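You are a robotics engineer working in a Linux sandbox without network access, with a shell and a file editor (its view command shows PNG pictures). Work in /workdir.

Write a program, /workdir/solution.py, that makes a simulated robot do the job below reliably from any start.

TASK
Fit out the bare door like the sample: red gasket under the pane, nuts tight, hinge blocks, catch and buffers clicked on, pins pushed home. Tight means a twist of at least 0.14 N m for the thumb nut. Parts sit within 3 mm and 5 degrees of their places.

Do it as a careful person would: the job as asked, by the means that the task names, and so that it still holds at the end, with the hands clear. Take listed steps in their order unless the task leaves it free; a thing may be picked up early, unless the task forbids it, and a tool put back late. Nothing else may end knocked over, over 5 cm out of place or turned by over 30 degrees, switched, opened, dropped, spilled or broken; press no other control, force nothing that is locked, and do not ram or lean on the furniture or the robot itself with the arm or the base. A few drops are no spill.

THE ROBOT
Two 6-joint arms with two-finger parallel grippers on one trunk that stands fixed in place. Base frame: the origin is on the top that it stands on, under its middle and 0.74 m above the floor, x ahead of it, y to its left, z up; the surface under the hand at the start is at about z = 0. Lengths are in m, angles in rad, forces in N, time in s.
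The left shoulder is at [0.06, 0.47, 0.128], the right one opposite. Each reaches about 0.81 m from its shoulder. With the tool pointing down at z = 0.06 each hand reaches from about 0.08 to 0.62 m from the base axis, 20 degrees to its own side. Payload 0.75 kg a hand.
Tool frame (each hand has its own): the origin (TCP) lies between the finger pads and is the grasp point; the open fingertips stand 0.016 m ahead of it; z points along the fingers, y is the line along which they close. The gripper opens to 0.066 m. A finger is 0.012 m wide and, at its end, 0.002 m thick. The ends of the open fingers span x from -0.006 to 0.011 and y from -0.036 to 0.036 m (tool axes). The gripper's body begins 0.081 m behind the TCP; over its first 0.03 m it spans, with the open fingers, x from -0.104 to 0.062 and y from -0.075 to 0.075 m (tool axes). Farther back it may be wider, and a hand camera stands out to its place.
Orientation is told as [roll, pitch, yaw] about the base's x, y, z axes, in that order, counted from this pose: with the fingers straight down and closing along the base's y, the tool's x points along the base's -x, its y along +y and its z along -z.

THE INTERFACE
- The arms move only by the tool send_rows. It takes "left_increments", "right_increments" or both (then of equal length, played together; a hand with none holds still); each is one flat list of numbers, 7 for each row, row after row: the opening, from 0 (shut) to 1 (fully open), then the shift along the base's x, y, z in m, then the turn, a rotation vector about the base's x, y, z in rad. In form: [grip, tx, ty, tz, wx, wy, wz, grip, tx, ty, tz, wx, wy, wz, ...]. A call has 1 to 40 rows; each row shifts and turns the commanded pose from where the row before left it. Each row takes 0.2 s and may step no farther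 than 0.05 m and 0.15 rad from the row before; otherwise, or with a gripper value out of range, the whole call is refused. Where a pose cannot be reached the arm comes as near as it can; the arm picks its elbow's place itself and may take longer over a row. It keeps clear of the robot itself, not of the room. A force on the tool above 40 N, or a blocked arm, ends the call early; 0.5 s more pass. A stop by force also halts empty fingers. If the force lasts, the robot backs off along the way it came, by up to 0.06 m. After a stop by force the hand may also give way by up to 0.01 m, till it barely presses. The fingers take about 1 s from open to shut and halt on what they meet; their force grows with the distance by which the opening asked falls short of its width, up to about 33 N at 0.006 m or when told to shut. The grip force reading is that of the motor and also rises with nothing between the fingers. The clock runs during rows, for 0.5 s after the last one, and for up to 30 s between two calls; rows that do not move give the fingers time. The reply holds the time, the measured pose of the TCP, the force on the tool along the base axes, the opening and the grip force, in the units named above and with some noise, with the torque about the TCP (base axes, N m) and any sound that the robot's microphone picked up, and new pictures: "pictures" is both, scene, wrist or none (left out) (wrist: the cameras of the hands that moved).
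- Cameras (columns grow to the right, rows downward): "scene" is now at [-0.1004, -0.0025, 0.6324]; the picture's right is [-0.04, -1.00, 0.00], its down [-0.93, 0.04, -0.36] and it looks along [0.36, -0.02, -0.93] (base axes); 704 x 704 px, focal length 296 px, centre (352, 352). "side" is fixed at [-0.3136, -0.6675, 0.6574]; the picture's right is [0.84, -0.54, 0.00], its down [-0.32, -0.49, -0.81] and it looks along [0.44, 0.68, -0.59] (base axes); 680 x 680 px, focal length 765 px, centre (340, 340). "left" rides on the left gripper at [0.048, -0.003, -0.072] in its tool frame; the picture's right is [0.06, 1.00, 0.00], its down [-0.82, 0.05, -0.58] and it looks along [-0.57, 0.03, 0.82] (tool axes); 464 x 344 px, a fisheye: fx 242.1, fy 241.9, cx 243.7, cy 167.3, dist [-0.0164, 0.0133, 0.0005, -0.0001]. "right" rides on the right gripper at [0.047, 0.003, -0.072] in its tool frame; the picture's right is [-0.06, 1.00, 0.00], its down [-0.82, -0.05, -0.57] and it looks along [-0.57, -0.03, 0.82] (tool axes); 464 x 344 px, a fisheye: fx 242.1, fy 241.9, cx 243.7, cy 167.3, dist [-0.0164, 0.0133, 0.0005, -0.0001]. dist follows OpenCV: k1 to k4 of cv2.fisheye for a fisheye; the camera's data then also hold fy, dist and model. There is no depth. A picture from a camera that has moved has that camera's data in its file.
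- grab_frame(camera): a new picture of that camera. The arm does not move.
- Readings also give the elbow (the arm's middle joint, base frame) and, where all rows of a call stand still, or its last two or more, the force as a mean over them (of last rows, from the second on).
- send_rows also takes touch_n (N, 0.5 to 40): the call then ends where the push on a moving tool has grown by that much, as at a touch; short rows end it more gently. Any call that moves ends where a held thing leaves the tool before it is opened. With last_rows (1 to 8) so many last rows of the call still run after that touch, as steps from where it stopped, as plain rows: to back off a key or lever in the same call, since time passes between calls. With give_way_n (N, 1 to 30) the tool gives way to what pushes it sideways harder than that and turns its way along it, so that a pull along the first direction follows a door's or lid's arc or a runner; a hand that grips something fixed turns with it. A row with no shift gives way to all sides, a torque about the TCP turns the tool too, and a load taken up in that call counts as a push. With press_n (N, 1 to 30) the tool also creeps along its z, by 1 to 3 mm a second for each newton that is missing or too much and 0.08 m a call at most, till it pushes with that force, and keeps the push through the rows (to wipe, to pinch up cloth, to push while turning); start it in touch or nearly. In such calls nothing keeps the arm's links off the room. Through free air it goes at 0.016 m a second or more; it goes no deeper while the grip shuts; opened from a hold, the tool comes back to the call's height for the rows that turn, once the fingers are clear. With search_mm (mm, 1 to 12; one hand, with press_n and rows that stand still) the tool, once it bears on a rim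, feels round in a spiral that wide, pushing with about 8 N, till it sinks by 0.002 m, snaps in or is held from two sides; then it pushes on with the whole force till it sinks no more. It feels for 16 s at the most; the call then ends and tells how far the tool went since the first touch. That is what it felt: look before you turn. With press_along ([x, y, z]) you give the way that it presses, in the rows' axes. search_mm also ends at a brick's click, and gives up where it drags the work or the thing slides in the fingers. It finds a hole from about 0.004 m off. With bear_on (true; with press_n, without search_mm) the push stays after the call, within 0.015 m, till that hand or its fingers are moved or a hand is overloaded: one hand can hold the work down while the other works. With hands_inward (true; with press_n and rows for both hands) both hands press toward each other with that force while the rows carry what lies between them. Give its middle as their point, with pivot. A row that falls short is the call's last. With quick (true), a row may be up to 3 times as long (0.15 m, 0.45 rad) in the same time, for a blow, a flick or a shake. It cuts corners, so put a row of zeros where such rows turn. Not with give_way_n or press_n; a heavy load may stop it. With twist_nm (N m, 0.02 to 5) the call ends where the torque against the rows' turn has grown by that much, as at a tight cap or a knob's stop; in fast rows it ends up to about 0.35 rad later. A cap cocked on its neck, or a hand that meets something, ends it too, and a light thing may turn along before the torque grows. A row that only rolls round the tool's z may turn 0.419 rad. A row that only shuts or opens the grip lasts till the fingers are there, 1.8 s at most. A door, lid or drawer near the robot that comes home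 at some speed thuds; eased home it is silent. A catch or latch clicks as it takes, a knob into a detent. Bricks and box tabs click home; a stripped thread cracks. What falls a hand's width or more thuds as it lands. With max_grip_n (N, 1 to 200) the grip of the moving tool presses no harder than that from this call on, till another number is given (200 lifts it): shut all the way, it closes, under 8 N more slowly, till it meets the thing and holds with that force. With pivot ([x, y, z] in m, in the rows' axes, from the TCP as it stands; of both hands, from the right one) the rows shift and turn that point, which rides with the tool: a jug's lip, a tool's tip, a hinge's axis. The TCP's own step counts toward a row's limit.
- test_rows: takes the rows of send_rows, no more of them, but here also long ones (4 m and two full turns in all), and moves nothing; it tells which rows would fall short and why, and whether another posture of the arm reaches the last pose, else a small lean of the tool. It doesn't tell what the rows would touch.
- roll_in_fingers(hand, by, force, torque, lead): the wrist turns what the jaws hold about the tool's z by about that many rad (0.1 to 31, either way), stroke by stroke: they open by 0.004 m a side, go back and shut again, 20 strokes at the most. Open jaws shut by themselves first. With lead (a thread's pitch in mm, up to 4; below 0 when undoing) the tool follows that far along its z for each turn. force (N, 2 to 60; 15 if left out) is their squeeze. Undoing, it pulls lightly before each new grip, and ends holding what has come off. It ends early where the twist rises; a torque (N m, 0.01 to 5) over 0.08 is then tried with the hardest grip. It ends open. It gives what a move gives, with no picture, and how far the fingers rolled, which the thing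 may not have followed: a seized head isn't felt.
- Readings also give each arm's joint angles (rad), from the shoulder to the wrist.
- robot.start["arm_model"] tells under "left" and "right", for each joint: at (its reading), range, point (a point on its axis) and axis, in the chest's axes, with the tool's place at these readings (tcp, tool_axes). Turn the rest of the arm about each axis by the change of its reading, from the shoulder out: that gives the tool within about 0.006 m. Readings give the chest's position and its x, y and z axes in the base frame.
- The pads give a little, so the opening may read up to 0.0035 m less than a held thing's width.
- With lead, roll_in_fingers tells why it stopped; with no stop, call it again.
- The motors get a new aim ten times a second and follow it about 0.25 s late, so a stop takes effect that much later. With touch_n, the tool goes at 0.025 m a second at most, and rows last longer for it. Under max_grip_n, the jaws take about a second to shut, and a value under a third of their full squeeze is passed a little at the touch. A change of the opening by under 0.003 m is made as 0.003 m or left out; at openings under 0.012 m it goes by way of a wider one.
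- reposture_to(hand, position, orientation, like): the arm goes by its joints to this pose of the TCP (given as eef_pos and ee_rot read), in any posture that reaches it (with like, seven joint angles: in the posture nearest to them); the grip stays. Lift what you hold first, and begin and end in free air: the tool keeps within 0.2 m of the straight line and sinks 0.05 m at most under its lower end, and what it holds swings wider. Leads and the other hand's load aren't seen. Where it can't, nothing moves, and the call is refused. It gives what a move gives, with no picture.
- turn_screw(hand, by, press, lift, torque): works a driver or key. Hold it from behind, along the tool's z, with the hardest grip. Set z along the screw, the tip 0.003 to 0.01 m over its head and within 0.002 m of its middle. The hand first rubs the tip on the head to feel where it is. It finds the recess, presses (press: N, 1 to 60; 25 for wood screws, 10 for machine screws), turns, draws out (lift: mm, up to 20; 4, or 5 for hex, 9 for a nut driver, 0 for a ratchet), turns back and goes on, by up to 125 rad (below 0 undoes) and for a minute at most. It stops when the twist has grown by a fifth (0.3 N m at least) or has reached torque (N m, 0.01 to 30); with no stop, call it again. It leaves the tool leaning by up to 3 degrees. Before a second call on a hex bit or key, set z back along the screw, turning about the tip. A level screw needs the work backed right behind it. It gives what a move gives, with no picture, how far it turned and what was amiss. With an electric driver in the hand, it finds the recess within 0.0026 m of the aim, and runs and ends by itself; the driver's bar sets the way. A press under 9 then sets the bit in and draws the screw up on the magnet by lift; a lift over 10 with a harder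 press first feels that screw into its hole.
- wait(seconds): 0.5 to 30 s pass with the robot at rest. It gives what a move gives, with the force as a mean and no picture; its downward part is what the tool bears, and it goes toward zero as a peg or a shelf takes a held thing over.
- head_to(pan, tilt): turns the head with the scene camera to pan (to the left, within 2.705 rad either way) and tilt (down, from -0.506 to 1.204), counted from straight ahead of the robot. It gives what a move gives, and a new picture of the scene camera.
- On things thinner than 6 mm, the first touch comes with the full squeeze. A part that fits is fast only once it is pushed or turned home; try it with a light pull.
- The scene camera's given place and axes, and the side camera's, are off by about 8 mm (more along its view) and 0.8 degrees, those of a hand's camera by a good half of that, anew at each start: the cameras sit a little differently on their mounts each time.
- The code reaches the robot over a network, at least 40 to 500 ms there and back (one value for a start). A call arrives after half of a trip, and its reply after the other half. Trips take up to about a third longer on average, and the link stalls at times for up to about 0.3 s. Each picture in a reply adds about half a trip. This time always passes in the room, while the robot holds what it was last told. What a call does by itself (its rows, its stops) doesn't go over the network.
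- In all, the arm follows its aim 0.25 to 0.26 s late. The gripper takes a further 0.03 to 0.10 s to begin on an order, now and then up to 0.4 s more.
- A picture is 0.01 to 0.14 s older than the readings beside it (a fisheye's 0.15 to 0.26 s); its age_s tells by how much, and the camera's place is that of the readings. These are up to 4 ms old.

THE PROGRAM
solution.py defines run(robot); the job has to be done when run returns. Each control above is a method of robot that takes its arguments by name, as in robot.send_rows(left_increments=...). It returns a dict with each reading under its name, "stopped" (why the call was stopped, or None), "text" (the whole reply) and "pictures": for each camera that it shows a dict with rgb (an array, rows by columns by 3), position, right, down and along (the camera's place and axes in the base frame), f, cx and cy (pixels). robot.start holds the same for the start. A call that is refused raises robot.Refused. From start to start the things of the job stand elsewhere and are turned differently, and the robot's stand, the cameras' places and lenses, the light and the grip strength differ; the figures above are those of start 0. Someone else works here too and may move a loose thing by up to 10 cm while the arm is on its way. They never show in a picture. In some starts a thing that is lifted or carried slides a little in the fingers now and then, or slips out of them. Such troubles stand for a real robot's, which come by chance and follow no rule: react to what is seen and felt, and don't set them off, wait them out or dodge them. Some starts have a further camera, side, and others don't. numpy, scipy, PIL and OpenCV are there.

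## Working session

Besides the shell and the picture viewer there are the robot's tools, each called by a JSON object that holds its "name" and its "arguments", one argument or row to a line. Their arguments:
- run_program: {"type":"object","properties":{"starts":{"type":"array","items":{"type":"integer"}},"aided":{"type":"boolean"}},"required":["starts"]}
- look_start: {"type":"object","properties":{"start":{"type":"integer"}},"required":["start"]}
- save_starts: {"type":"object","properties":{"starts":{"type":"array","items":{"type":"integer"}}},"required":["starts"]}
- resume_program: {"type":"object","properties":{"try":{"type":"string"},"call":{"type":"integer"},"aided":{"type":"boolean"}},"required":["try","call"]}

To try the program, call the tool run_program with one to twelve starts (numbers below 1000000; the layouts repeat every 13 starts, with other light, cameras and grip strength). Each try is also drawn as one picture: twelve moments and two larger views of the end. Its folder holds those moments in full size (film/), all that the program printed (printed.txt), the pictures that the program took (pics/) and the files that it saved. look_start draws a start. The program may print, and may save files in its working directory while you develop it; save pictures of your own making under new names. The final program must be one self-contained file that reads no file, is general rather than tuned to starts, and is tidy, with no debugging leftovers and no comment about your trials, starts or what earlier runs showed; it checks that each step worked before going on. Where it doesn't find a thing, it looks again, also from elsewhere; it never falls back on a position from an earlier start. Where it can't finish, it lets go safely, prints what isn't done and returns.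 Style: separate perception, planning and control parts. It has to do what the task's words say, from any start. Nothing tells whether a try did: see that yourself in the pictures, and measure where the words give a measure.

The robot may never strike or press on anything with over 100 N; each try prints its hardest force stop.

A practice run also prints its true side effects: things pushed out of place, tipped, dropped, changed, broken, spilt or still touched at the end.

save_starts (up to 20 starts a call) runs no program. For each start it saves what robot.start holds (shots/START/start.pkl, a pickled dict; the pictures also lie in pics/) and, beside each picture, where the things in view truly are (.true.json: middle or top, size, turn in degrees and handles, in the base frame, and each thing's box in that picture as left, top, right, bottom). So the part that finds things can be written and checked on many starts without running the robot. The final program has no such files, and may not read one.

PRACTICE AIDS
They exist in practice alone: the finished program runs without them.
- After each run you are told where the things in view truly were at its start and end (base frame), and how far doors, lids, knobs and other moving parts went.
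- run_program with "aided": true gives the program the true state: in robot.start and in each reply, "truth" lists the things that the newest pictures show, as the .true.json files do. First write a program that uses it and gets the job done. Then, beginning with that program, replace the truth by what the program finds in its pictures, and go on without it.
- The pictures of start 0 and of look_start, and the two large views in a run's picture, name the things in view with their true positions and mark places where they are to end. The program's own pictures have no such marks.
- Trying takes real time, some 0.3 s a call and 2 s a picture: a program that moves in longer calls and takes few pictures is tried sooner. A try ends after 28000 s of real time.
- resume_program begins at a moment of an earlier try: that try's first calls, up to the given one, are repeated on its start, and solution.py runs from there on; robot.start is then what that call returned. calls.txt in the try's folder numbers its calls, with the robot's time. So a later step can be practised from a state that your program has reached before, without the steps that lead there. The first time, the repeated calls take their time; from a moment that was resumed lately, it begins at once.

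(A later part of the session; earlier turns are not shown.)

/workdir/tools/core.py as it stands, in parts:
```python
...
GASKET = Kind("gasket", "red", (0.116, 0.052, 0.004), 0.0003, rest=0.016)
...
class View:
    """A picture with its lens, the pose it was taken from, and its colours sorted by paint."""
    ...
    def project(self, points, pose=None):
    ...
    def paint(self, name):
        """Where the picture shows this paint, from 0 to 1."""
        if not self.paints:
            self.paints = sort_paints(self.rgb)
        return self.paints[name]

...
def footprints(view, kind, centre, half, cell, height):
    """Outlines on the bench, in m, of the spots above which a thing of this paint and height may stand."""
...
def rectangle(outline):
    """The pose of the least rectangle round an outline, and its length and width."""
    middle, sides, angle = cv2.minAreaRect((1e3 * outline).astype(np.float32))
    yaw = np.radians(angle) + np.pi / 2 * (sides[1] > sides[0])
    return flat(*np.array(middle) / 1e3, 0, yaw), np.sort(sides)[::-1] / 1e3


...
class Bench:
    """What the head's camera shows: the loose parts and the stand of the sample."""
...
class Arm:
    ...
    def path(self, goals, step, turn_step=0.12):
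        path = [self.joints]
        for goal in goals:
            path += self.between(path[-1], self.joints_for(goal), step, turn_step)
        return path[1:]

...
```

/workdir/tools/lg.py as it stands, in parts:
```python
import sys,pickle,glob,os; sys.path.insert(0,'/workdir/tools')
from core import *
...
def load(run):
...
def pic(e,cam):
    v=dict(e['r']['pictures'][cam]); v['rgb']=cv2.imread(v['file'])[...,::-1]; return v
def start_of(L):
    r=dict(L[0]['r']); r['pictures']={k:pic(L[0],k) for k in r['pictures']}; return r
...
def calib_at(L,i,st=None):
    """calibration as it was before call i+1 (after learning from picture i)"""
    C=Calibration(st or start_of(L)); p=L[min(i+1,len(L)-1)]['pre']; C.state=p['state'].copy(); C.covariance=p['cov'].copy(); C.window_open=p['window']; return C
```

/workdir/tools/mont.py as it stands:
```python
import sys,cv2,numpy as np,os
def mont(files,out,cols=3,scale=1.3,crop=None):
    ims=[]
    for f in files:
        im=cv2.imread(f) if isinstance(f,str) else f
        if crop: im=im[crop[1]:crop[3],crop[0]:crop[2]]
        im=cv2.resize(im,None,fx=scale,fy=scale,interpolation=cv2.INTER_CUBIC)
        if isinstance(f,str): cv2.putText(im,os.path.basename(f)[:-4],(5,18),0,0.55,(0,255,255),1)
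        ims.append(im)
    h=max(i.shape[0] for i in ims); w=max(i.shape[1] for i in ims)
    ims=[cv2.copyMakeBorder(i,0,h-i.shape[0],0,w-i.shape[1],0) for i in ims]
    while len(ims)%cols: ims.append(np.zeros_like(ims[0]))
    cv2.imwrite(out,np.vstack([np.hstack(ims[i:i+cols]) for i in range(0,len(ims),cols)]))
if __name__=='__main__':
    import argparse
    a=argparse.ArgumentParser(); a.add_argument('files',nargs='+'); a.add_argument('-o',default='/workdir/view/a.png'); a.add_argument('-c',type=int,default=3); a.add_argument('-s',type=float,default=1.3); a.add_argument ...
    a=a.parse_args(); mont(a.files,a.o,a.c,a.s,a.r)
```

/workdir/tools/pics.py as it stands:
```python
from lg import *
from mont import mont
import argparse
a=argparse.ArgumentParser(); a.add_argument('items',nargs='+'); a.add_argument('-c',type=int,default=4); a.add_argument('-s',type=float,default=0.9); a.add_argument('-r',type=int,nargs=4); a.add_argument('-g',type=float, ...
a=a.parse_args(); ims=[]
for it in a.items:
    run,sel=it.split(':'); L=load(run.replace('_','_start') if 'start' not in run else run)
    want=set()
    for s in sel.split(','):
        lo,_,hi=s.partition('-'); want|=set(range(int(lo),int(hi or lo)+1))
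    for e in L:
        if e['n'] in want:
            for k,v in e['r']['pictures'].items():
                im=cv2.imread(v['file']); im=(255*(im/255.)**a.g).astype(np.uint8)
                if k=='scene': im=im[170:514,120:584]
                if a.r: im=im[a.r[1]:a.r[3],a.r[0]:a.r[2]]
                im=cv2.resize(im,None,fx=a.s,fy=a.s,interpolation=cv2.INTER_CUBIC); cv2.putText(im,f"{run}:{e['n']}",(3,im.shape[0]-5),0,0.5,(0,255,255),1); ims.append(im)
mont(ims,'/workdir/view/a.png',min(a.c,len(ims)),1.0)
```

{"name": "run_program", "arguments": {
  "starts": [41,43,45,46,47,50,53,55,57,61],
  "aided": true
}}

```text
start 41: the program ran to its end; ended at 156 s after 85 calls; force stops 0; side effects: none; picture: runs/019_start41/film.png
truly, at the start (base frame, m): bare housing door middle [0.177, 0.019, 0.016], turned -71.0 degrees; window gasket middle [0.174, 0.273, 0.018], turned -97.0 degrees; laser window pane middle [0.257, 0.262, 0.019], turned -97.0 degrees; glazing bar middle [0.005, 0.163, 0.004], turned -100.0 degrees; glazing bar middle [0.092, 0.256, 0.004], turned -95.0 degrees; hinge pin middle [0.291, -0.256, 0.02], turned 118.0 degrees; hinge pin middle [0.332, -0.25, 0.02], turned 106.0 degrees; thumb nut middle [0.03, -0.164, 0.007], turned -88.0 degrees; thumb nut middle [0.003, -0.247, 0.007], turned -105.0 degrees; thumb nut middle [0.06, -0.219, 0.007], turned -75.0 degrees; thumb nut middle [-0.013, -0.293, 0.007], turned -64.0 degrees; hinge block middle [0.202, -0.168, 0.016], turned -113.0 degrees; hinge block middle [0.216, -0.302, 0.016], turned -86.0 degrees; magnetic catch middle [0.169, -0.273, 0.009], turned -75.0 degrees; rubber buffer middle [0.018, -0.079, 0.009], turned -99.0 degrees; rubber buffer middle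 [0.122, -0.178, 0.009], turned -109.0 degrees
truly, at the end (base frame, m): bare housing door middle [0.177, 0.019, 0.016], turned -71.0 degrees; window gasket middle [0.177, 0.019, 0.004], turned -71.0 degrees; laser window pane middle [0.177, 0.02, 0.009], turned -71.0 degrees; glazing bar middle [0.005, 0.163, 0.004], turned -100.0 degrees; glazing bar middle [0.092, 0.256, 0.004], turned -95.0 degrees; hinge pin middle [0.291, -0.256, 0.02], turned 118.0 degrees; hinge pin middle [0.332, -0.25, 0.02], turned 106.0 degrees; thumb nut middle [0.03, -0.164, 0.007], turned -88.0 degrees; thumb nut middle [0.003, -0.247, 0.007], turned -105.0 degrees; thumb nut middle [0.06, -0.219, 0.007], turned -75.0 degrees; thumb nut middle [-0.013, -0.293, 0.007], turned -64.0 degrees; hinge block middle [0.202, -0.168, 0.016], turned -113.0 degrees; hinge block middle [0.216, -0.302, 0.016], turned -86.0 degrees; magnetic catch middle [0.169, -0.273, 0.009], turned -75.0 degrees; rubber buffer middle [0.018, -0.079, 0.009], turned -99.0 degrees; rubber buffer middle [0.122, -0.178, 0.009], turned -109.0 degrees

start 43: the program ran to its end; ended at 182 s after 81 calls; force stops 0; side effects: none; picture: runs/019_start43/film.png
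truly, at the start (base frame, m): bare housing door middle [0.151, 0.055, 0.016], turned -98.0 degrees; window gasket middle [0.231, 0.344, 0.018], turned -115.0 degrees; laser window pane middle [0.307, 0.308, 0.019], turned -115.0 degrees; glazing bar middle [0.014, 0.3, 0.004], turned -120.0 degrees; glazing bar middle [0.092, 0.283, 0.004], turned -99.0 degrees; hinge pin middle [0.335, -0.18, 0.02], turned 64.0 degrees; hinge pin middle [0.364, -0.209, 0.02], turned 52.0 degrees; thumb nut middle [0.007, -0.105, 0.007], turned -89.0 degrees; thumb nut middle [0.053, -0.116, 0.007], turned -79.0 degrees; thumb nut middle [-0.002, -0.158, 0.007], turned -116.0 degrees; thumb nut middle [-0.007, -0.321, 0.007], turned -84.0 degrees; hinge block middle [0.293, -0.094, 0.016], turned -91.0 degrees; hinge block middle [0.191, -0.191, 0.016], turned -103.0 degrees; magnetic catch middle [0.149, -0.247, 0.009], turned -112.0 degrees; rubber buffer middle [0.033, -0.067, 0.009], turned -82.0 degrees; rubber buffer middle [0.076, -0.221, 0.009], turned -125.0 degrees
truly, at the end (base frame, m): bare housing door middle [0.151, 0.055, 0.016], turned -98.0 degrees; window gasket middle [0.15, 0.055, 0.004], turned -98.0 degrees; laser window pane middle [0.15, 0.055, 0.009], turned -98.0 degrees; glazing bar middle [0.014, 0.3, 0.004], turned -120.0 degrees; glazing bar middle [0.092, 0.283, 0.004], turned -99.0 degrees; hinge pin middle [0.335, -0.18, 0.02], turned 64.0 degrees; hinge pin middle [0.364, -0.209, 0.02], turned 52.0 degrees; thumb nut middle [0.007, -0.105, 0.007], turned -89.0 degrees; thumb nut middle [0.053, -0.116, 0.007], turned -79.0 degrees; thumb nut middle [-0.002, -0.158, 0.007], turned -116.0 degrees; thumb nut middle [-0.007, -0.321, 0.007],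 turned -84.0 degrees; hinge block middle [0.293, -0.094, 0.016], turned -91.0 degrees; hinge block middle [0.191, -0.191, 0.016], turned -103.0 degrees; magnetic catch middle [0.149, -0.247, 0.009], turned -112.0 degrees; rubber buffer middle [0.033, -0.067, 0.009], turned -82.0 degrees; rubber buffer middle [0.076, -0.221, 0.009], turned -125.0 degrees

start 45: the program ran to its end; ended at 156 s after 80 calls; force stops 0; side effects: none; picture: runs/019_start45/film.png
truly, at the start (base frame, m): bare housing door middle [0.199, 0.06, 0.016], turned -112.0 degrees; window gasket middle [0.289, 0.321, 0.018], turned -97.0 degrees; laser window pane middle [0.373, 0.311, 0.019], turned -97.0 degrees; glazing bar middle [0.007, 0.197, 0.004], turned -94.0 degrees; glazing bar middle [0.154, 0.271, 0.004], turned -101.0 degrees; hinge pin middle [0.349, -0.175, 0.02], turned 87.0 degrees; hinge pin middle [0.387, -0.191, 0.02], turned 75.0 degrees; thumb nut middle [-0.018, -0.175, 0.007], turned -96.0 degrees; thumb nut middle [0.052, -0.199, 0.007], turned -105.0 degrees; thumb nut middle [0.042, -0.257, 0.007], turned -116.0 degrees; thumb nut middle [-0.003, -0.351, 0.007], turned -76.0 degrees; hinge block middle [0.27, -0.173, 0.016], turned -120.0 degrees; hinge block middle [0.149, -0.12, 0.016], turned -125.0 degrees; magnetic catch middle [0.144, -0.255, 0.009], turned -77.0 degrees; rubber buffer middle [0.161, -0.181, 0.009], turned -102.0 degrees; rubber buffer middle [0.207, -0.184, 0.009], turned -120.0 degrees
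truly, at the end (base frame, m): bare housing door middle [0.199, 0.06, 0.016], turned -112.0 degrees; window gasket middle [0.198, 0.059, 0.004], turned -112.0 degrees; laser window pane middle [0.199, 0.059, 0.009], turned -112.0 degrees; glazing bar middle [0.007, 0.197, 0.004], turned -94.0 degrees; glazing bar middle [0.154, 0.271, 0.004], turned -101.0 degrees; hinge pin middle [0.349, -0.175, 0.02], turned 87.0 degrees; hinge pin middle [0.387, -0.191, 0.02], turned 75.0 degrees; thumb nut middle [-0.018, -0.175, 0.007], turned -96.0 degrees; thumb nut middle [0.052, -0.199, 0.007], turned -105.0 degrees; thumb nut middle [0.042, -0.257, 0.007], turned -116.0 degrees; thumb nut middle [-0.003, -0.351, 0.007], turned -76.0 degrees; hinge block middle [0.27, -0.173, 0.016], turned -120.0 degrees; hinge block middle [0.149, -0.12, 0.016], turned -125.0 degrees; magnetic catch middle [0.144, -0.255, 0.009], turned -77.0 degrees; rubber buffer middle [0.161, -0.181, 0.009], turned -102.0 degrees; rubber buffer middle [0.207, -0.184, 0.009], turned -120.0 degrees

start 46: the program ran to its end; ended at 187 s after 104 calls; force stops 0; side effects: none; picture: runs/019_start46/film.png
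truly, at the start (base frame, m): bare housing door middle [0.217, 0.053, 0.016], turned -79.0 degrees; window gasket middle [0.211, 0.304, 0.018], turned -79.0 degrees; laser window pane middle [0.293, 0.32, 0.019], turned -79.0 degrees; glazing bar middle [0.005, 0.224, 0.004], turned -88.0 degrees; glazing bar middle [0.046, 0.191, 0.004], turned -92.0 degrees; hinge pin middle [0.284, -0.216, 0.02], turned 107.0 degrees; hinge pin middle [0.325, -0.218, 0.02], turned 95.0 degrees; thumb nut middle [0.02, -0.096, 0.007], turned -90.0 degrees; thumb nut middle [0.061, -0.215, 0.007], turned -86.0 degrees; thumb nut middle [-0.017, -0.194, 0.007], turned -90.0 degrees; thumb nut middle [0.057, -0.268, 0.007], turned -93.0 degrees; hinge block middle [0.171, -0.15, 0.016], turned -99.0 degrees; hinge block middle [0.134, -0.157, 0.016], turned -99.0 degrees; magnetic catch middle [0.203, -0.335, 0.009], turned -111.0 degrees; rubber buffer middle [0.058, -0.15, 0.009], turned -94.0 degrees; rubber buffer middle [0.139, -0.246, 0.009], turned -118.0 degrees
truly, at the end (base frame, m): bare housing door middle [0.217, 0.053, 0.016], turned -79.0 degrees; window gasket middle [0.217, 0.053, 0.004], turned -79.0 degrees; laser window pane middle [0.216, 0.052, 0.009], turned -79.0 degrees; glazing bar middle [0.005, 0.224, 0.004], turned -88.0 degrees; glazing bar middle [0.046, 0.191, 0.004], turned -92.0 degrees; hinge pin middle [0.284, -0.216, 0.02], turned 107.0 degrees; hinge pin middle [0.325, -0.218, 0.02], turned 95.0 degrees; thumb nut middle [0.02, -0.096, 0.007], turned -90.0 degrees; thumb nut middle [0.061, -0.215, 0.007], turned -86.0 degrees; thumb nut middle [-0.017, -0.194, 0.007], turned -90.0 degrees; thumb nut middle [0.057, -0.268, 0.007], turned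 -93.0 degrees; hinge block middle [0.171, -0.15, 0.016], turned -99.0 degrees; hinge block middle [0.134, -0.157, 0.016], turned -99.0 degrees; magnetic catch middle [0.203, -0.335, 0.009], turned -111.0 degrees; rubber buffer middle [0.058, -0.15, 0.009], turned -94.0 degrees; rubber buffer middle [0.139, -0.246, 0.009], turned -118.0 degrees

start 47: the program ran to its end; ended at 172 s after 97 calls; force stops 0; side effects: none; picture: runs/019_start47/film.png
truly, at the start (base frame, m): bare housing door middle [0.201, 0.033, 0.016], turned -122.0 degrees; window gasket middle [0.194, 0.303, 0.018], turned -108.0 degrees; laser window pane middle [0.273, 0.277, 0.019], turned -108.0 degrees; glazing bar middle [0.01, 0.211, 0.004], turned -107.0 degrees; glazing bar middle [0.077, 0.305, 0.004], turned -102.0 degrees; hinge pin middle [0.258, -0.259, 0.02], turned 86.0 degrees; hinge pin middle [0.296, -0.276, 0.02], turned 74.0 degrees; thumb nut middle [0.022, -0.103, 0.007], turned -103.0 degrees; thumb nut middle [0.119, -0.151, 0.007], turned -70.0 degrees; thumb nut middle [0.033, -0.255, 0.007], turned -81.0 degrees; thumb nut middle [0.016, -0.294, 0.007], turned -91.0 degrees; hinge block middle [0.153, -0.22, 0.016], turned -57.0 degrees; hinge block middle [0.171, -0.275, 0.016], turned -67.0 degrees; magnetic catch middle [0.183, -0.348, 0.009], turned -64.0 degrees; rubber buffer middle [0.192, -0.171, 0.009], turned -74.0 degrees; rubber buffer middle [-0.017, -0.18, 0.009], turned -113.0 degrees
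truly, at the end (base frame, m): bare housing door middle [0.201, 0.033, 0.016], turned -122.0 degrees; window gasket middle [0.201, 0.033, 0.004], turned -122.0 degrees; laser window pane middle [0.201, 0.033, 0.009], turned -122.0 degrees; glazing bar middle [0.01, 0.211, 0.004], turned -107.0 degrees; glazing bar middle [0.077, 0.305, 0.004], turned -102.0 degrees; hinge pin middle [0.258, -0.259, 0.02], turned 86.0 degrees; hinge pin middle [0.296, -0.276, 0.02], turned 74.0 degrees; thumb nut middle [0.022, -0.103, 0.007], turned -103.0 degrees; thumb nut middle [0.119, -0.151, 0.007], turned -70.0 degrees; thumb nut middle [0.033, -0.255, 0.007], turned -81.0 degrees; thumb nut middle [0.016, -0.294, 0.007], turned -91.0 degrees; hinge block middle [0.153, -0.22, 0.016], turned -57.0 degrees; hinge block middle [0.171, -0.275, 0.016], turned -67.0 degrees; magnetic catch middle [0.183, -0.348, 0.009], turned -64.0 degrees; rubber buffer middle [0.192, -0.171, 0.009], turned -74.0 degrees; rubber buffer middle [-0.017, -0.18, 0.009], turned -113.0 degrees
The gasket at (0, 0) mm on the door: the left hand was stopped: stopped in row 14 (left hand): the held thing left the tool; the commanded pose is now the measured one.
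The gasket at (0, 0) mm on the door: the gasket has left the hand.

start 50: the program ran to its end; ended at 178 s after 80 calls; force stops 0; side effects: none; picture: runs/019_start50/film.png
truly, at the start (base frame, m): bare housing door middle [0.166, 0.041, 0.016], turned -73.0 degrees; window gasket middle [0.195, 0.307, 0.018], turned -61.0 degrees; laser window pane middle [0.269, 0.348, 0.019], turned -61.0 degrees; glazing bar middle [-0.008, 0.219, 0.004], turned -86.0 degrees; glazing bar middle [0.051, 0.32, 0.004], turned -106.0 degrees; hinge pin middle [0.247, -0.197, 0.02], turned 106.0 degrees; hinge pin middle [0.288, -0.2, 0.02], turned 94.0 degrees; thumb nut middle [-0.016, -0.152, 0.007], turned -109.0 degrees; thumb nut middle [0.049, -0.13, 0.007], turned -111.0 degrees; thumb nut middle [0.027, -0.219, 0.007], turned -93.0 degrees; thumb nut middle [-0.012, -0.25, 0.007], turned -73.0 degrees; hinge block middle [0.132, -0.176, 0.016], turned -104.0 degrees; hinge block middle [0.185, -0.136, 0.016], turned -116.0 degrees; magnetic catch middle [0.036, -0.313, 0.009], turned -65.0 degrees; rubber buffer middle [0.177, -0.2, 0.009], turned -124.0 degrees; rubber buffer middle [0.078, -0.186, 0.009], turned -74.0 degrees
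truly, at the end (base frame, m): bare housing door middle [0.166, 0.041, 0.016], turned -73.0 degrees; window gasket middle [0.167, 0.04, 0.004], turned -73.0 degrees; laser window pane middle [0.166, 0.04, 0.009], turned -73.0 degrees; glazing bar middle [-0.008, 0.219, 0.004], turned -86.0 degrees; glazing bar middle [0.051, 0.32, 0.004], turned -106.0 degrees; hinge pin middle [0.247, -0.197, 0.02], turned 106.0 degrees; hinge pin middle [0.288, -0.2, 0.02], turned 94.0 degrees; thumb nut middle [-0.016, -0.152, 0.007], turned -109.0 degrees; thumb nut middle [0.049, -0.13, 0.007], turned -111.0 degrees; thumb nut middle [0.027, -0.219, 0.007], turned -93.0 degrees; thumb nut middle [-0.012, -0.25, 0.007], turned -73.0 degrees; hinge block middle [0.132, -0.176, 0.016], turned -104.0 degrees; hinge block middle [0.185, -0.136, 0.016], turned -116.0 degrees; magnetic catch middle [0.036, -0.313, 0.009], turned -65.0 degrees; rubber buffer middle [0.177, -0.2, 0.009], turned -124.0 degrees; rubber buffer middle [0.078, -0.186, 0.009], turned -74.0 degrees

start 53: the program ran to its end; ended at 163 s after 85 calls; force stops 0; side effects: none; picture: runs/019_start53/film.png
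truly, at the start (base frame, m): bare housing door middle [0.194, 0.075, 0.016], turned -111.0 degrees; window gasket middle [0.233, 0.345, 0.018], turned -91.0 degrees; laser window pane middle [0.317, 0.343, 0.019], turned -91.0 degrees; glazing bar middle [0.01, 0.279, 0.004], turned -107.0 degrees; glazing bar middle [0.124, 0.333, 0.004], turned -63.0 degrees; hinge pin middle [0.248, -0.2, 0.02], turned 70.0 degrees; hinge pin middle [0.28, -0.226, 0.02], turned 58.0 degrees; thumb nut middle [0.047, -0.167, 0.007], turned -96.0 degrees; thumb nut middle [0.049, -0.08, 0.007], turned -113.0 degrees; thumb nut middle [0.041, -0.209, 0.007], turned -115.0 degrees; thumb nut middle [0.028, -0.311, 0.007], turned -110.0 degrees; hinge block middle [0.236, -0.096, 0.016], turned -83.0 degrees; hinge block middle [0.153, -0.207, 0.016], turned -87.0 degrees; magnetic catch middle [0.149, -0.34, 0.009], turned -97.0 degrees; rubber buffer middle [0.105, -0.095, 0.009], turned -55.0 degrees; rubber buffer middle [0.092, -0.222, 0.009], turned -83.0 degrees
truly, at the end (base frame, m): bare housing door middle [0.194, 0.075, 0.016], turned -111.0 degrees; window gasket middle [0.194, 0.075, 0.004], turned -111.0 degrees; laser window pane middle [0.194, 0.075, 0.009], turned -111.0 degrees; glazing bar middle [0.01, 0.279, 0.004], turned -107.0 degrees; glazing bar middle [0.124, 0.333, 0.004], turned -63.0 degrees; hinge pin middle [0.248, -0.2, 0.02], turned 70.0 degrees; hinge pin middle [0.28, -0.226, 0.02], turned 58.0 degrees; thumb nut middle [0.047, -0.167, 0.007], turned -96.0 degrees; thumb nut middle [0.049, -0.08, 0.007], turned -113.0 degrees; thumb nut middle [0.041, -0.209, 0.007], turned -115.0 degrees; thumb nut middle [0.028, -0.311, 0.007], turned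 -110.0 degrees; hinge block middle [0.236, -0.096, 0.016], turned -83.0 degrees; hinge block middle [0.153, -0.207, 0.016], turned -87.0 degrees; magnetic catch middle [0.149, -0.34, 0.009], turned -97.0 degrees; rubber buffer middle [0.105, -0.095, 0.009], turned -55.0 degrees; rubber buffer middle [0.092, -0.222, 0.009], turned -83.0 degrees

start 55: the program ran to its end; ended at 172 s after 80 calls; force stops 0; side effects: none; picture: runs/019_start55/film.png
truly, at the start (base frame, m): bare housing door middle [0.185, 0.094, 0.016], turned -100.0 degrees; window gasket middle [0.264, 0.327, 0.018], turned -85.0 degrees; laser window pane middle [0.347, 0.334, 0.019], turned -85.0 degrees; glazing bar middle [0.012, 0.209, 0.004], turned -78.0 degrees; glazing bar middle [0.094, 0.311, 0.004], turned -113.0 degrees; hinge pin middle [0.355, -0.178, 0.02], turned 89.0 degrees; hinge pin middle [0.394, -0.192, 0.02], turned 77.0 degrees; thumb nut middle [-0.01, -0.096, 0.007], turned -108.0 degrees; thumb nut middle [0.047, -0.098, 0.007], turned -75.0 degrees; thumb nut middle [0.028, -0.145, 0.007], turned -57.0 degrees; thumb nut middle [0.059, -0.224, 0.007], turned -106.0 degrees; hinge block middle [0.261, -0.12, 0.016], turned -86.0 degrees; hinge block middle [0.102, -0.114, 0.016], turned -78.0 degrees; magnetic catch middle [0.153, -0.221, 0.009], turned -93.0 degrees; rubber buffer middle [0.139, -0.09, 0.009], turned -57.0 degrees; rubber buffer middle [0.082, -0.181, 0.009], turned -92.0 degrees
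truly, at the end (base frame, m): bare housing door middle [0.185, 0.094, 0.016], turned -100.0 degrees; window gasket middle [0.185, 0.094, 0.004], turned -100.0 degrees; laser window pane middle [0.184, 0.094, 0.009], turned -100.0 degrees; glazing bar middle [0.012, 0.209, 0.004], turned -78.0 degrees; glazing bar middle [0.094, 0.311, 0.004], turned -113.0 degrees; hinge pin middle [0.355, -0.178, 0.02], turned 89.0 degrees; hinge pin middle [0.394, -0.192, 0.02], turned 77.0 degrees; thumb nut middle [-0.01, -0.096, 0.007], turned -108.0 degrees; thumb nut middle [0.047, -0.098, 0.007], turned -75.0 degrees; thumb nut middle [0.028, -0.145, 0.007], turned -57.0 degrees; thumb nut middle [0.059, -0.224, 0.007], turned -106.0 degrees; hinge block middle [0.261, -0.12, 0.016], turned -86.0 degrees; hinge block middle [0.102, -0.114, 0.016], turned -78.0 degrees; magnetic catch middle [0.153, -0.221, 0.009], turned -93.0 degrees; rubber buffer middle [0.139, -0.09, 0.009], turned -57.0 degrees; rubber buffer middle [0.082, -0.181, 0.009], turned -92.0 degrees

start 57: the program ran to its end; ended at 177 s after 89 calls; force stops 0; side effects: none; picture: runs/019_start57/film.png
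truly, at the start (base frame, m): bare housing door middle [0.158, -0.026, 0.016], turned -102.0 degrees; window gasket middle [0.163, 0.233, 0.018], turned -89.0 degrees; laser window pane middle [0.247, 0.234, 0.019], turned -89.0 degrees; glazing bar middle [-0.01, 0.268, 0.004], turned -103.0 degrees; glazing bar middle [0.066, 0.194, 0.004], turned -116.0 degrees; hinge pin middle [0.239, -0.252, 0.02], turned 99.0 degrees; hinge pin middle [0.279, -0.259, 0.02], turned 87.0 degrees; thumb nut middle [0.027, -0.113, 0.007], turned -99.0 degrees; thumb nut middle [0.01, -0.215, 0.007], turned -74.0 degrees; thumb nut middle [0.046, -0.283, 0.007], turned -98.0 degrees; thumb nut middle [0.044, -0.34, 0.007], turned -54.0 degrees; hinge block middle [0.137, -0.194, 0.016], turned -62.0 degrees; hinge block middle [0.185, -0.303, 0.016], turned -100.0 degrees; magnetic catch middle [0.149, -0.367, 0.009], turned -80.0 degrees; rubber buffer middle [0.052, -0.194, 0.009], turned -73.0 degrees; rubber buffer middle [0.039, -0.149, 0.009], turned -84.0 degrees
truly, at the end (base frame, m): bare housing door middle [0.158, -0.026, 0.016], turned -102.0 degrees; window gasket middle [0.159, -0.026, 0.004], turned -102.0 degrees; laser window pane middle [0.159, -0.025, 0.009], turned -102.0 degrees; glazing bar middle [-0.01, 0.268, 0.004], turned -103.0 degrees; glazing bar middle [0.066, 0.194, 0.004], turned -116.0 degrees; hinge pin middle [0.239, -0.252, 0.02], turned 99.0 degrees; hinge pin middle [0.279, -0.259, 0.02], turned 87.0 degrees; thumb nut middle [0.027, -0.113, 0.007], turned -99.0 degrees; thumb nut middle [0.01, -0.215, 0.007], turned -74.0 degrees; thumb nut middle [0.046, -0.283, 0.007], turned -98.0 degrees; thumb nut middle [0.044, -0.34, 0.007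], turned -54.0 degrees; hinge block middle [0.137, -0.194, 0.016], turned -62.0 degrees; hinge block middle [0.185, -0.303, 0.016], turned -100.0 degrees; magnetic catch middle [0.149, -0.367, 0.009], turned -80.0 degrees; rubber buffer middle [0.052, -0.194, 0.009], turned -73.0 degrees; rubber buffer middle [0.039, -0.149, 0.009], turned -84.0 degrees
The pane at (0, 0) mm on the door: the left hand was stopped: stopped in row 5 (left hand): the held thing left the tool; the commanded pose is now the measured one.
The pane at (0, 0) mm on the door: the pane has left the hand.

start 61: the program ran to its end; ended at 152 s after 80 calls; force stops 0; side effects: none; picture: runs/019_start61/film.png
truly, at the start (base frame, m): bare housing door middle [0.194, 0.028, 0.016], turned -82.0 degrees; window gasket middle [0.218, 0.357, 0.018], turned -97.0 degrees; laser window pane middle [0.302, 0.347, 0.019], turned -97.0 degrees; glazing bar middle [-0.017, 0.337, 0.004], turned -96.0 degrees; glazing bar middle [0.068, 0.259, 0.004], turned -60.0 degrees; hinge pin middle [0.277, -0.197, 0.02], turned 89.0 degrees; hinge pin middle [0.315, -0.211, 0.02], turned 77.0 degrees; thumb nut middle [0.043, -0.085, 0.007], turned -72.0 degrees; thumb nut middle [0.029, -0.158, 0.007], turned -73.0 degrees; thumb nut middle [0.008, -0.213, 0.007], turned -117.0 degrees; thumb nut middle [0.032, -0.255, 0.007], turned -84.0 degrees; hinge block middle [0.147, -0.147, 0.016], turned -105.0 degrees; hinge block middle [0.173, -0.195, 0.016], turned -98.0 degrees; magnetic catch middle [0.263, -0.339, 0.009], turned -59.0 degrees; rubber buffer middle [-0.005, -0.091, 0.009], turned -122.0 degrees; rubber buffer middle [0.091, -0.156, 0.009], turned -101.0 degrees
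truly, at the end (base frame, m): bare housing door middle [0.194, 0.028, 0.016], turned -82.0 degrees; window gasket middle [0.194, 0.028, 0.004], turned -83.0 degrees; laser window pane middle [0.193, 0.029, 0.009], turned -82.0 degrees; glazing bar middle [-0.017, 0.337, 0.004], turned -96.0 degrees; glazing bar middle [0.068, 0.259, 0.004], turned -60.0 degrees; hinge pin middle [0.277, -0.197, 0.02], turned 89.0 degrees; hinge pin middle [0.315, -0.211, 0.02], turned 77.0 degrees; thumb nut middle [0.043, -0.085, 0.007], turned -72.0 degrees; thumb nut middle [0.029, -0.158, 0.007], turned -73.0 degrees; thumb nut middle [0.008, -0.213, 0.007], turned -117.0 degrees; thumb nut middle [0.032, -0.255, 0.007], turned -84.0 degrees; hinge block middle [0.147, -0.147, 0.016], turned -105.0 degrees; hinge block middle [0.173, -0.195, 0.016], turned -98.0 degrees; magnetic catch middle [0.263, -0.339, 0.009], turned -59.0 degrees; rubber buffer middle [-0.005, -0.091, 0.009], turned -122.0 degrees; rubber buffer middle [0.091, -0.156, 0.009], turned -101.0 degrees
```

```bash
cd /workdir && for s in 46 47 57; do echo == $s; sed -n '/TAKE/,$p' runs/019_start$s/notes.txt | grep -v "door ok\|dip \| tilt sur" | cut -c1-175; done | head -150
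```

```text
== 46
[64 127s] TAKE left gasket [ 206.7  304.9   12.9]
[66 130s]   locate gasket mat PROPPED sur 0 share 0.99 63/63 4/5 66/66 30/30 [-0.0  0.0 -0.0 -0.0  0.0 -0.0]
[67 130s]   grasp turn 180 lean 0.0 at 0 23 crowd 0.41 1
[68 132s]   locate gasket mat PROPPED sur 0 share 1.01 62/62 5/4 40/40 17/17 [-0.0  0.0  0.0  0.0 -0.0 -0.0]
[73 139s]   gripped w 4.9 miss [  0.3   1.2   0.2   6.8  12.0   7.5] F [ 0.4 -0.3  1.6]
[74 140s]   held | sur 1 share 0.99 [-0.5 -0.1 -0.8 -8.7  0.5  0.9] | sur 0 share 0.99 [ -0.6  -0.1  -1.0 -11.3   0.7   1.1] w 4.9
[75 140s] PLACE left gasket at (0, 0) mm on the door
[77 145s]   held | sur 0 share 0.99 [-0.0  0.1 -0.0  0.4 -1.7  0.7] | sur 0 share 0.99 [ 0.0  0.1 -0.1  8.3 -3.9  1.0] w 4.9
[78 146s]   held | sur 0 share 1.00 [ 0.0  0.0 -0.0 -0.6 -1.3  0.4] | sur 0 share 0.99 [ 0.0 -0.0 -0.2 -0.2 -1.9  0.6] w 4.9
[82 152s]   enter [ 0.0  0.0] at [-0.1 -0.2  0.6] tilt [-3.1 -1.2 -3.0] F [-0.8 -0.4  3.6]
[83 152s]   lower [-0.4 -0.5 -0.2] F [ 1.2 -0.1  7.6]
[85 156s]   SEATED sur 1 share 0.96 49/53 7/7 62/63 12/12 [-1.1  0.4  0.5 17.1 -1.2  0.2]
[85 156s] TAKE left pane [ 288.7  321.5   16.0]
[87 160s]   locate pane wood sur 1 share 0.91 45/65 12/8 66/66 30/30 [ 0.0 -0.2 -0.0  0.0  0.0 -2.6]
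[88 160s]   grasp turn 180 lean 0.0 at 0 0 crowd 0.00 1
[89 162s]   locate pane wood sur 0 share 0.78 32/62 64/64 25/30 [ 0.7 -1.1 -0.0  0.0  0.0  0.7]
[92 166s]   gripped w 50.9 miss [ 0.3 -1.0  1.6 -3.9 -2.8 -3.0] F [ 0.2 -0.1  5.3]
[93 168s]   held | sur 1 share 0.78 [-0.7  0.1 -0.1 -3.7  1.8 -2.9] | sur 1 share 0.78 [-1.3  0.1 -0.6 -3.7 -0.9 -2.6] w 50.9
[94 168s] PLACE left pane at (0, 0) mm on the door
[96 173s]   held | sur 1 share 0.76 [-0.1 -0.0 -0.0 -1.7  1.8 -2.7] | sur 0 share 0.73 [-0.9 -0.0 -0.6 -1.2 -1.5 -2.4] w 50.9
[97 174s]   held | sur 2 share 0.76 [-0.2  0.0  0.2 -5.4  0.2 -1.7] | sur 1 share 0.74 [-1.5 -0.0 -0.5 -4.7 -5.5 -0.9] w 50.9
[99 177s]   enter [ 0.0  0.0] at [ 1.0  0.2  1.7] tilt [-0.6  1.4 -6.7] F [-0.2  2.0  0.9]
[100 178s]   lower [ 0.1 -0.3  0.8] F [-3.2  9.5  5.8]
[102 181s]   SEATED sur 0 share 0.79 64/64 31/62 28/30 [-0.2 -0.5 -0.5  2.3  2.9  1.6]
[104 187s] END
== 47
[42 88s] TAKE left gasket [ 193.0  298.8   16.0]
[44 95s]   locate gasket wood sur 1 share 1.00 66/66 30/30 66/66 30/30 [ 0.2 -0.9  0.0  0.0  0.0 -0.3]
[45 95s]   grasp turn 180 lean 0.0 at 0 -23 crowd 0.00 1
[46 98s]   locate gasket wood sur 0 share 1.00 45/45 7/7 66/66 12/12 [-0.0 -0.4  0.0  0.0  0.0 -1.6]
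[49 102s]   gripped w 4.7 miss [  1.9  -0.5   0.6  -4.0 -14.0  -1.2] F [-0.1  0.7  4.3]
[50 104s]   held | sur 0 share 1.00 [-0.2 -0.1 -0.3 -4.7  3.9  8.4] | sur 0 share 0.99 [-1.0 -0.0 -0.9  2.4  2.3  8.1] w 4.7
[51 104s] PLACE left gasket at (0, 0) mm on the door
[53 108s]   > send_rows STOP:stopped in row 14 (left hand): the held thing left the tool; the commanded pose is now the measured one stopped in row 14 (left hand): the held th
[53 108s] TROUBLE the left hand was stopped: stopped in row 14 (left hand): the held thing left the tool; the commanded pose is now the measured one
[54 109s]   held | NONE  | NONE  w 0.0
[54 109s] TROUBLE the gasket has left the hand
[54 109s] TAKE left gasket [ 192.3  165.4    0.0]
[56 111s]   locate gasket mat PROPPED sur 0 share 1.00 58/58 2/2 30/30 58/58 [-0.1  0.0  0.0  0.0  0.0 -0.0]
[57 111s]   grasp turn 180 lean 0.0 at 0 23 crowd 0.00 1
[58 115s]   locate gasket mat PROPPED sur 0 share 0.98 63/63 1/2 43/43 15/16 [-0.0  0.0  0.0  0.0  0.0 -0.0]
[64 124s]   gripped w 5.1 miss [ 0.7 -1.2  1.2 -1.0 -4.4 -0.6] F [-0.6  0.2  3.9]
[65 126s]   held | sur 1 share 1.00 [  0.3  -0.2   0.9  -5.8 -10.4  -1.2] | sur 0 share 0.99 [  0.4  -0.0   1.3 -13.4  -8.4  -1.9] w 4.7
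[67 126s] PLACE left gasket at (0, 0) mm on the door
[70 129s]   held | sur 1 share 1.00 [ 0.1  0.1  0.0  1.6 -1.6  3.6] | sur 0 share 1.00 [ 0.1  0.0 -0.1 16.8 -5.8  4.5] w 4.7
[71 131s]   held | sur 1 share 1.00 [ 0.0  0.0  0.1  2.6 -2.5  1.5] | sur 0 share 1.00 [ 0.1  0.0  0.2 23.4 -8.1  2.5] w 4.7
[73 134s]   enter [ 0.0  0.0] at [ 0.5  0.5  5.2] tilt [-1.7  1.0  3.6] F [-0.4 -0.6  1.5]
[74 135s]   lower [ 0.6  0.2  1.1] F [-0.8  1.8 10.1]
[75 136s]   lower [ 0.5  0.2  1.3] F [-1.0  2.3 16.0]
[77 139s]   SEATED sur 0 share 0.98 53/55 30/30 68/70 10/10 [-1.1  0.1 -0.2 -0.6  6.4  3.3]
[77 139s] TAKE left pane [ 272.3  271.8   16.0]
[79 143s]   locate pane wood sur 0 share 0.90 60/65 5/3 63/66 20/30 [-0.0 -0.2 -0.0  0.0  0.0 -3.9]
[80 143s]   grasp turn 180 lean 0.0 at 0 0 crowd 0.05 1
[81 145s]   locate pane wood sur 0 share 0.85 66/66 16/15 48/66 21/30 [ 0.2 -0.6  0.0  0.0  0.0 -1.4]
[85 150s]   gripped w 50.7 miss [ 0.4 -1.2  1.0  5.9 -1.4 -0.2] F [-0.8  0.4  3.7]
[86 152s]   held | sur 0 share 0.80 [ 0.4 -0.1  0.3  0.6 -7.3  2.1] | sur 0 share 0.80 [ 0.4 -0.0  0.3  0.6 -7.2  2.1] w 50.7
[87 152s] PLACE left pane at (0, 0) mm on the door
[89 157s]   held | sur 17 share 0.83 [ 0.6  0.1 -0.8  1.0  4.6  3.2] | sur 1 share 0.93 [ 0.1  0.0 -3.4  0.5 -1.5  3.3] w 50.7
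[90 159s]   held | sur 4 share 0.96 [ 0.0 -0.0 -0.5  2.0 -3.6 -0.1] | sur 1 share 0.94 [-0.5 -0.1 -2.1  3.1 -8.8  0.1] w 50.7
[92 161s]   enter [ 0.0  0.0] at [ 0.6 -0.0  1.5] tilt [-1.5  0.7 -1.3] F [ 1.6 -1.0  4.7]
[93 162s]   lower [ 0.6 -0.2  1.3] F [  0.8   1.6  12.4]
[95 166s]   SEATED sur 0 share 0.88 51/66 23/30 66/66 29/30 [ 0.1  0.2 -0.8 -5.6  5.8  0.6]
[97 172s] END
== 57
[43 95s] TAKE left gasket [ 165.1  231.9   16.0]
[45 102s]   locate gasket wood sur 1 share 1.00 70/70 30/30 66/66 30/30 [-0.7  1.1  0.0  0.0  0.0  4.9]
[46 102s]   grasp turn 180 lean 0.0 at 0 -23 crowd 0.00 1
[47 105s]   locate gasket wood sur 0 share 1.00 44/44 63/63 12/12 [-0.7 -0.6  0.0  0.0  0.0 -1.8]
[50 110s]   gripped w 4.9 miss [  1.6  -0.3   1.0  -3.8 -10.6   5.2] F [ 1.0  0.6  2.8]
[51 111s]   held | sur 0 share 0.99 [ 0.3 -0.2 -0.1  4.8  1.7  4.8] | sur 0 share 1.00 [ 0.2 -0.3 -0.1  8.6  2.2  4.9] w 4.9
[52 111s] PLACE left gasket at (0, 0) mm on the door
[54 117s]   held | sur 1 share 0.99 [-0.0 -0.0  0.1 -0.4 -2.3 -3.7] | sur 0 share 1.00 [ 0.2 -0.0  0.2 -9.0 -3.6 -3.9] w 4.9
[55 119s]   held | sur 0 share 0.99 [-0.1 -0.0  0.1 -1.1 -0.9 -1.3] | sur 0 share 1.00 [-0.6 -0.0  0.0  0.9 -2.4 -1.3] w 4.9
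[58 123s]   enter [ 0.0  0.0] at [-0.2 -0.4  1.6] tilt [ 0.2  1.7  1.9] F [-2.3  4.3  6.3]
[59 124s]   lower [-0.2 -0.3  1.5] F [-1.9  3.9 11.4]
[61 128s]   SEATED sur 0 share 0.98 66/66 15/13 51/56 9/9 [-0.4  0.3 -0.7  7.6  3.3  0.2]
[61 128s] TAKE left pane [ 248.1  232.8   16.0]
[63 132s]   locate pane wood sur 0 share 0.94 61/62 64/64 22/30 [-0.1  1.3 -0.0  0.0  0.0 -1.9]
[64 132s]   grasp turn 180 lean 0.0 at 0 0 crowd 0.01 1
[65 135s]   locate pane wood sur 0 share 0.80 47/64 2/2 66/66 15/30 [-0.5 -0.9 -0.0  0.0  0.0  0.4]
[68 140s]   gripped w 51.0 miss [ 1.2 -0.9  0.6 -2.8 -6.9  1.4] F [-1.9  1.0  2.1]
[69 142s]   > send_rows STOP:stopped in row 5 (left hand): the held thing left the tool; the commanded pose is now the measured one stopped in row 5 (left hand): the held thin
[69 142s] TROUBLE the left hand was stopped: stopped in row 5 (left hand): the held thing left the tool; the commanded pose is now the measured one
[70 144s]   held | NONE  | NONE  w 0.0
[70 144s] TROUBLE the pane has left the hand
[70 144s] TAKE left pane [ 246.4  234.9    0.0]
[72 146s]   locate pane wood sur 0 share 0.90 57/66 28/30 66/66 21/30 [-0.1  0.1 -0.0  0.0  0.0 -2.6]
[73 146s]   grasp turn 180 lean 0.0 at -14 0 crowd 0.03 1
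[74 148s]   locate pane wood sur 0 share 0.84 47/54 57/57 15/30 [ 0.0 -0.1 -0.0  0.0  0.0  0.1]
[77 153s]   gripped w 51.0 miss [-1.1 -1.4  1.4 -9.4  2.7 -1.9] F [-1.5  1.5  2.4]
[78 154s]   held | sur 1 share 0.90 [-0.5 -0.3 -0.2  3.0 -7.6  5.2] | sur 1 share 0.90 [-0.9 -0.3 -0.5  3.0 -9.6  5.3] w 51.0
[79 154s] PLACE left pane at (0, 0) mm on the door
[81 160s]   held | sur 1 share 0.94 [ 0.1  0.0 -0.1 -1.5  0.5 -1.0] | sur 0 share 0.94 [ 0.2  0.0 -0.3 -1.8  0.3 -1.0] w 51.0
[82 162s]   held | sur 0 share 0.97 [-0.1 -0.0  0.1  2.2 -0.7  0.6] | sur 0 share 0.98 [-0.2 -0.0  0.1  2.4 -1.1  0.6] w 51.0
[84 165s]   enter [ 0.0  0.0] at [-0.1 -0.5  1.0] tilt [ 0.7 -0.4  0.2] F [-1.0 -1.5  4.1]
[85 166s]   lower [-0.2 -0.4  0.8] F [ 1.1 -3.3 11.2]
[87 171s]   SEATED sur 0 share 0.95 60/60 58/58 22/30 [-0.6  0.4 -0.5 -5.9  9.3  1.2]
[89 177s] END
```

```bash
cd /workdir && sed -n '20,40p' runs/019_start46/notes.txt | cut -c1-170; ./py tools/pics.py 019_46:1-64 -s 0.42 -c 6
```

```text
[35 78s]   door ok sur 2 share 1.00 40/40 37/37 101/100 42/42 11/11 7/7 46/46 [-0.5  0.3 -0.7 -0.2 -0.7 -0.8]
[38 82s]     dip 4.0: 1.33 [ 0.4  1.6  7.3] F [ 0.0  2.0  1.8]
[39 83s]     dip 4.0: 0.78 [ 0.0 -0.5  4.2] F [-0.8  1.6  7.6]
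[40 84s]     dip 4.0: -0.01 [-0.0 -0.5  4.2] F [-2.0  4.5 12.2]
[40 84s] OVERHANG left 1.3
[64 127s]   tilt sur 5 share 1.00 32/32 2/2 30/30 50/50 | sur 5 share 1.00 32/32 2/2 30/30 50/50 [ 13.4   0.3   0.9   4.9 -10.3  -1.0]
[64 127s]   locate gasket mat PROPPED sur 0 share 1.00 32/32 32/32 50/50 [-0.0 -0.1 -0.0 -0.0 -0.0 -0.0]
[64 127s] TAKE left gasket [ 206.7  304.9   12.9]
[66 130s]   tilt sur 1 share 0.98 63/63 4/7 66/66 30/30 | sur 0 share 0.99 63/63 4/5 66/66 30/30 [-0.0  1.9  2.5 -8.7  6.5 -2.9]
[66 130s]   locate gasket mat PROPPED sur 0 share 0.99 63/63 4/5 66/66 30/30 [-0.0  0.0 -0.0 -0.0  0.0 -0.0]
[67 130s]   grasp turn 180 lean 0.0 at 0 23 crowd 0.41 1
[68 132s]   tilt sur 1 share 1.00 62/62 5/5 40/40 17/17 | sur 0 share 1.00 62/62 5/5 40/40 17/17 [-0.5  0.1  1.1  5.2  4.9  0.5]
[68 132s]   locate gasket mat PROPPED sur 0 share 1.01 62/62 5/4 40/40 17/17 [-0.0  0.0  0.0  0.0 -0.0 -0.0]
[73 139s]   gripped w 4.9 miss [  0.3   1.2   0.2   6.8  12.0   7.5] F [ 0.4 -0.3  1.6]
[74 140s]   held | sur 1 share 0.99 [-0.5 -0.1 -0.8 -8.7  0.5  0.9] | sur 0 share 0.99 [ -0.6  -0.1  -1.0 -11.3   0.7   1.1] w 4.9
[75 140s] PLACE left gasket at (0, 0) mm on the door
[77 145s]   door ok sur 2 share 1.00 16/16 60/60 45/45 [-0.4 -0.6 -0.2 -0.3  2.8 -0.4]
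[77 145s]   held | sur 0 share 0.99 [-0.0  0.1 -0.0  0.4 -1.7  0.7] | sur 0 share 0.99 [ 0.0  0.1 -0.1  8.3 -3.9  1.0] w 4.9
[78 146s]   door ok sur 1 share 1.00 17/17 48/48 38/38 [ 0.1 -0.2  0.2  0.2 -0.4  0.9]
[78 146s]   held | sur 0 share 1.00 [ 0.0  0.0 -0.0 -0.6 -1.3  0.4] | sur 0 share 0.99 [ 0.0 -0.0 -0.2 -0.2 -1.9  0.6] w 4.9
[81 150s]     dip 5.6: 0.99 [ 0.3 -0.2  0.2] F [-0.5 -0.5  3.3]
```

View /workdir/view/a.png

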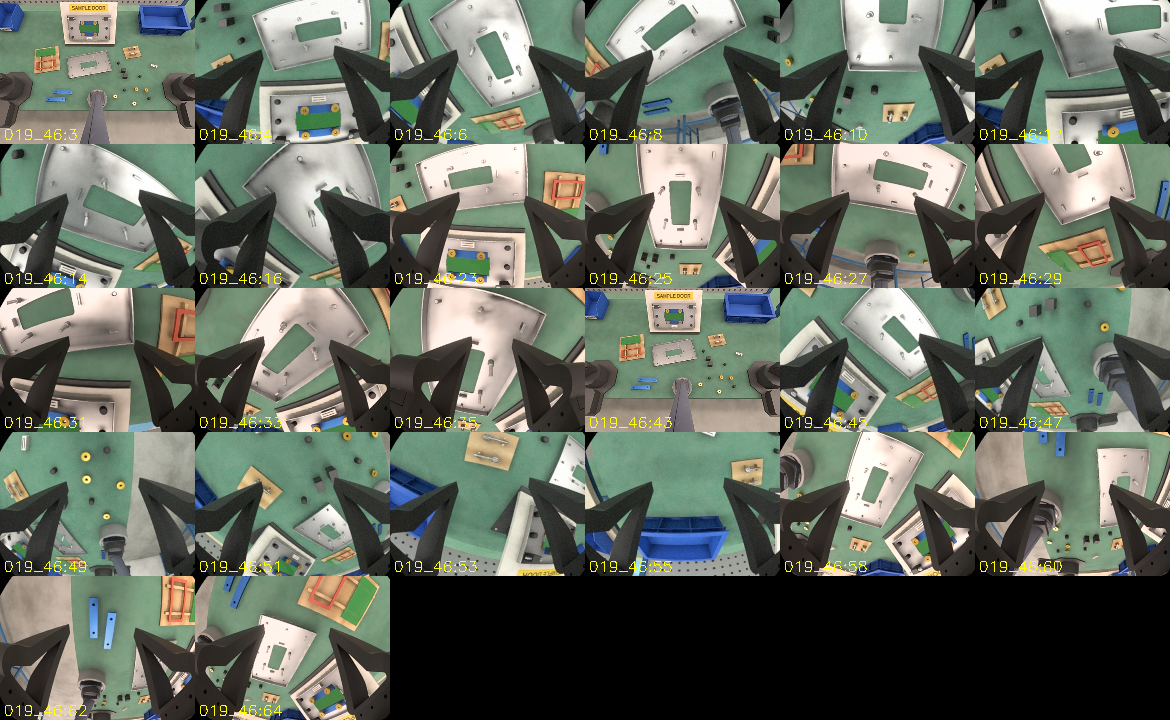

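```bash
cd /workdir && cat > /tmp/g4.py <<'E'
import sys; sys.path.insert(0,'/workdir/tools')
from lg import *
from mont import mont
L=load(sys.argv[1]); st=start_of(L); idx={e['n']:k for k,e in enumerate(L)}
e=L[idx[3]]; p=pic(e,'scene'); C=calib_at(L,idx[41],st)
B=Bench(p,C.door); v=View(p); v.pose=B.camera
print([(q.kind.name,q.ground) for q in B.parts])
for o in footprints(v,GASKET,B.CENTRE,np.array(B.HALF)+.058,0.001,0.016): print(rectangle(o)[0][:2,3]*1e3,rectangle(o)[1]*1e3)
c=v.project(np.array([0.25,0.31,0.016])).astype(int); s=np.s_[c[1]-50:c[1]+50,c[0]-50:c[0]+50]
ims=[p['rgb'][s][...,::-1]]+[np.repeat((v.paint(n)[s]*255).astype(np.uint8)[...,None],3,-1) for n in('red','wood')]
mont([cv2.resize(i,None,fx=4,fy=4,interpolation=cv2.INTER_NEAREST) for i in ims],'/workdir/view/a.png',3,1.0)
r=p['rgb'][s].astype(float); print(np.round(r[50,25:60]).astype(int).T)
E
./py /tmp/g4.py 019_start46
```

```text
[('pane', 'wood'), ('glazing bar', 'mat'), ('glazing bar', 'mat'), ('thumb nut', 'mat'), ('catch', 'mat'), ('buffer', 'mat'), ('buffer', 'mat'), ('buffer', 'mat'), ('buffer', 'mat'), ('hinge pin', 'wood'), ('hinge pin', 'wood')]
[ 207.2  305.8] [ 123.3   62.8]
[[ 211  205  194  184  173  170  166  160  175  240  236  228   95  128  135  141  154  161  177  182  186  186  189  190  190  195  193  195  193  192  192  189  189  185  182]
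 [ 165  167  159  147  135  129  125  116  128  189  185  182   56   90   95   99  110  115  128  132  134  133  136  136  135  137  136  138  135  135  135  132  133  128  126]
 [ 109  112  105   95   85   82   80   71   78  134  130  133   18   57   59   61   70   72   82   84   84   82   83   83   80   83   80   84   81   81   80   78   79   75   72]]
```

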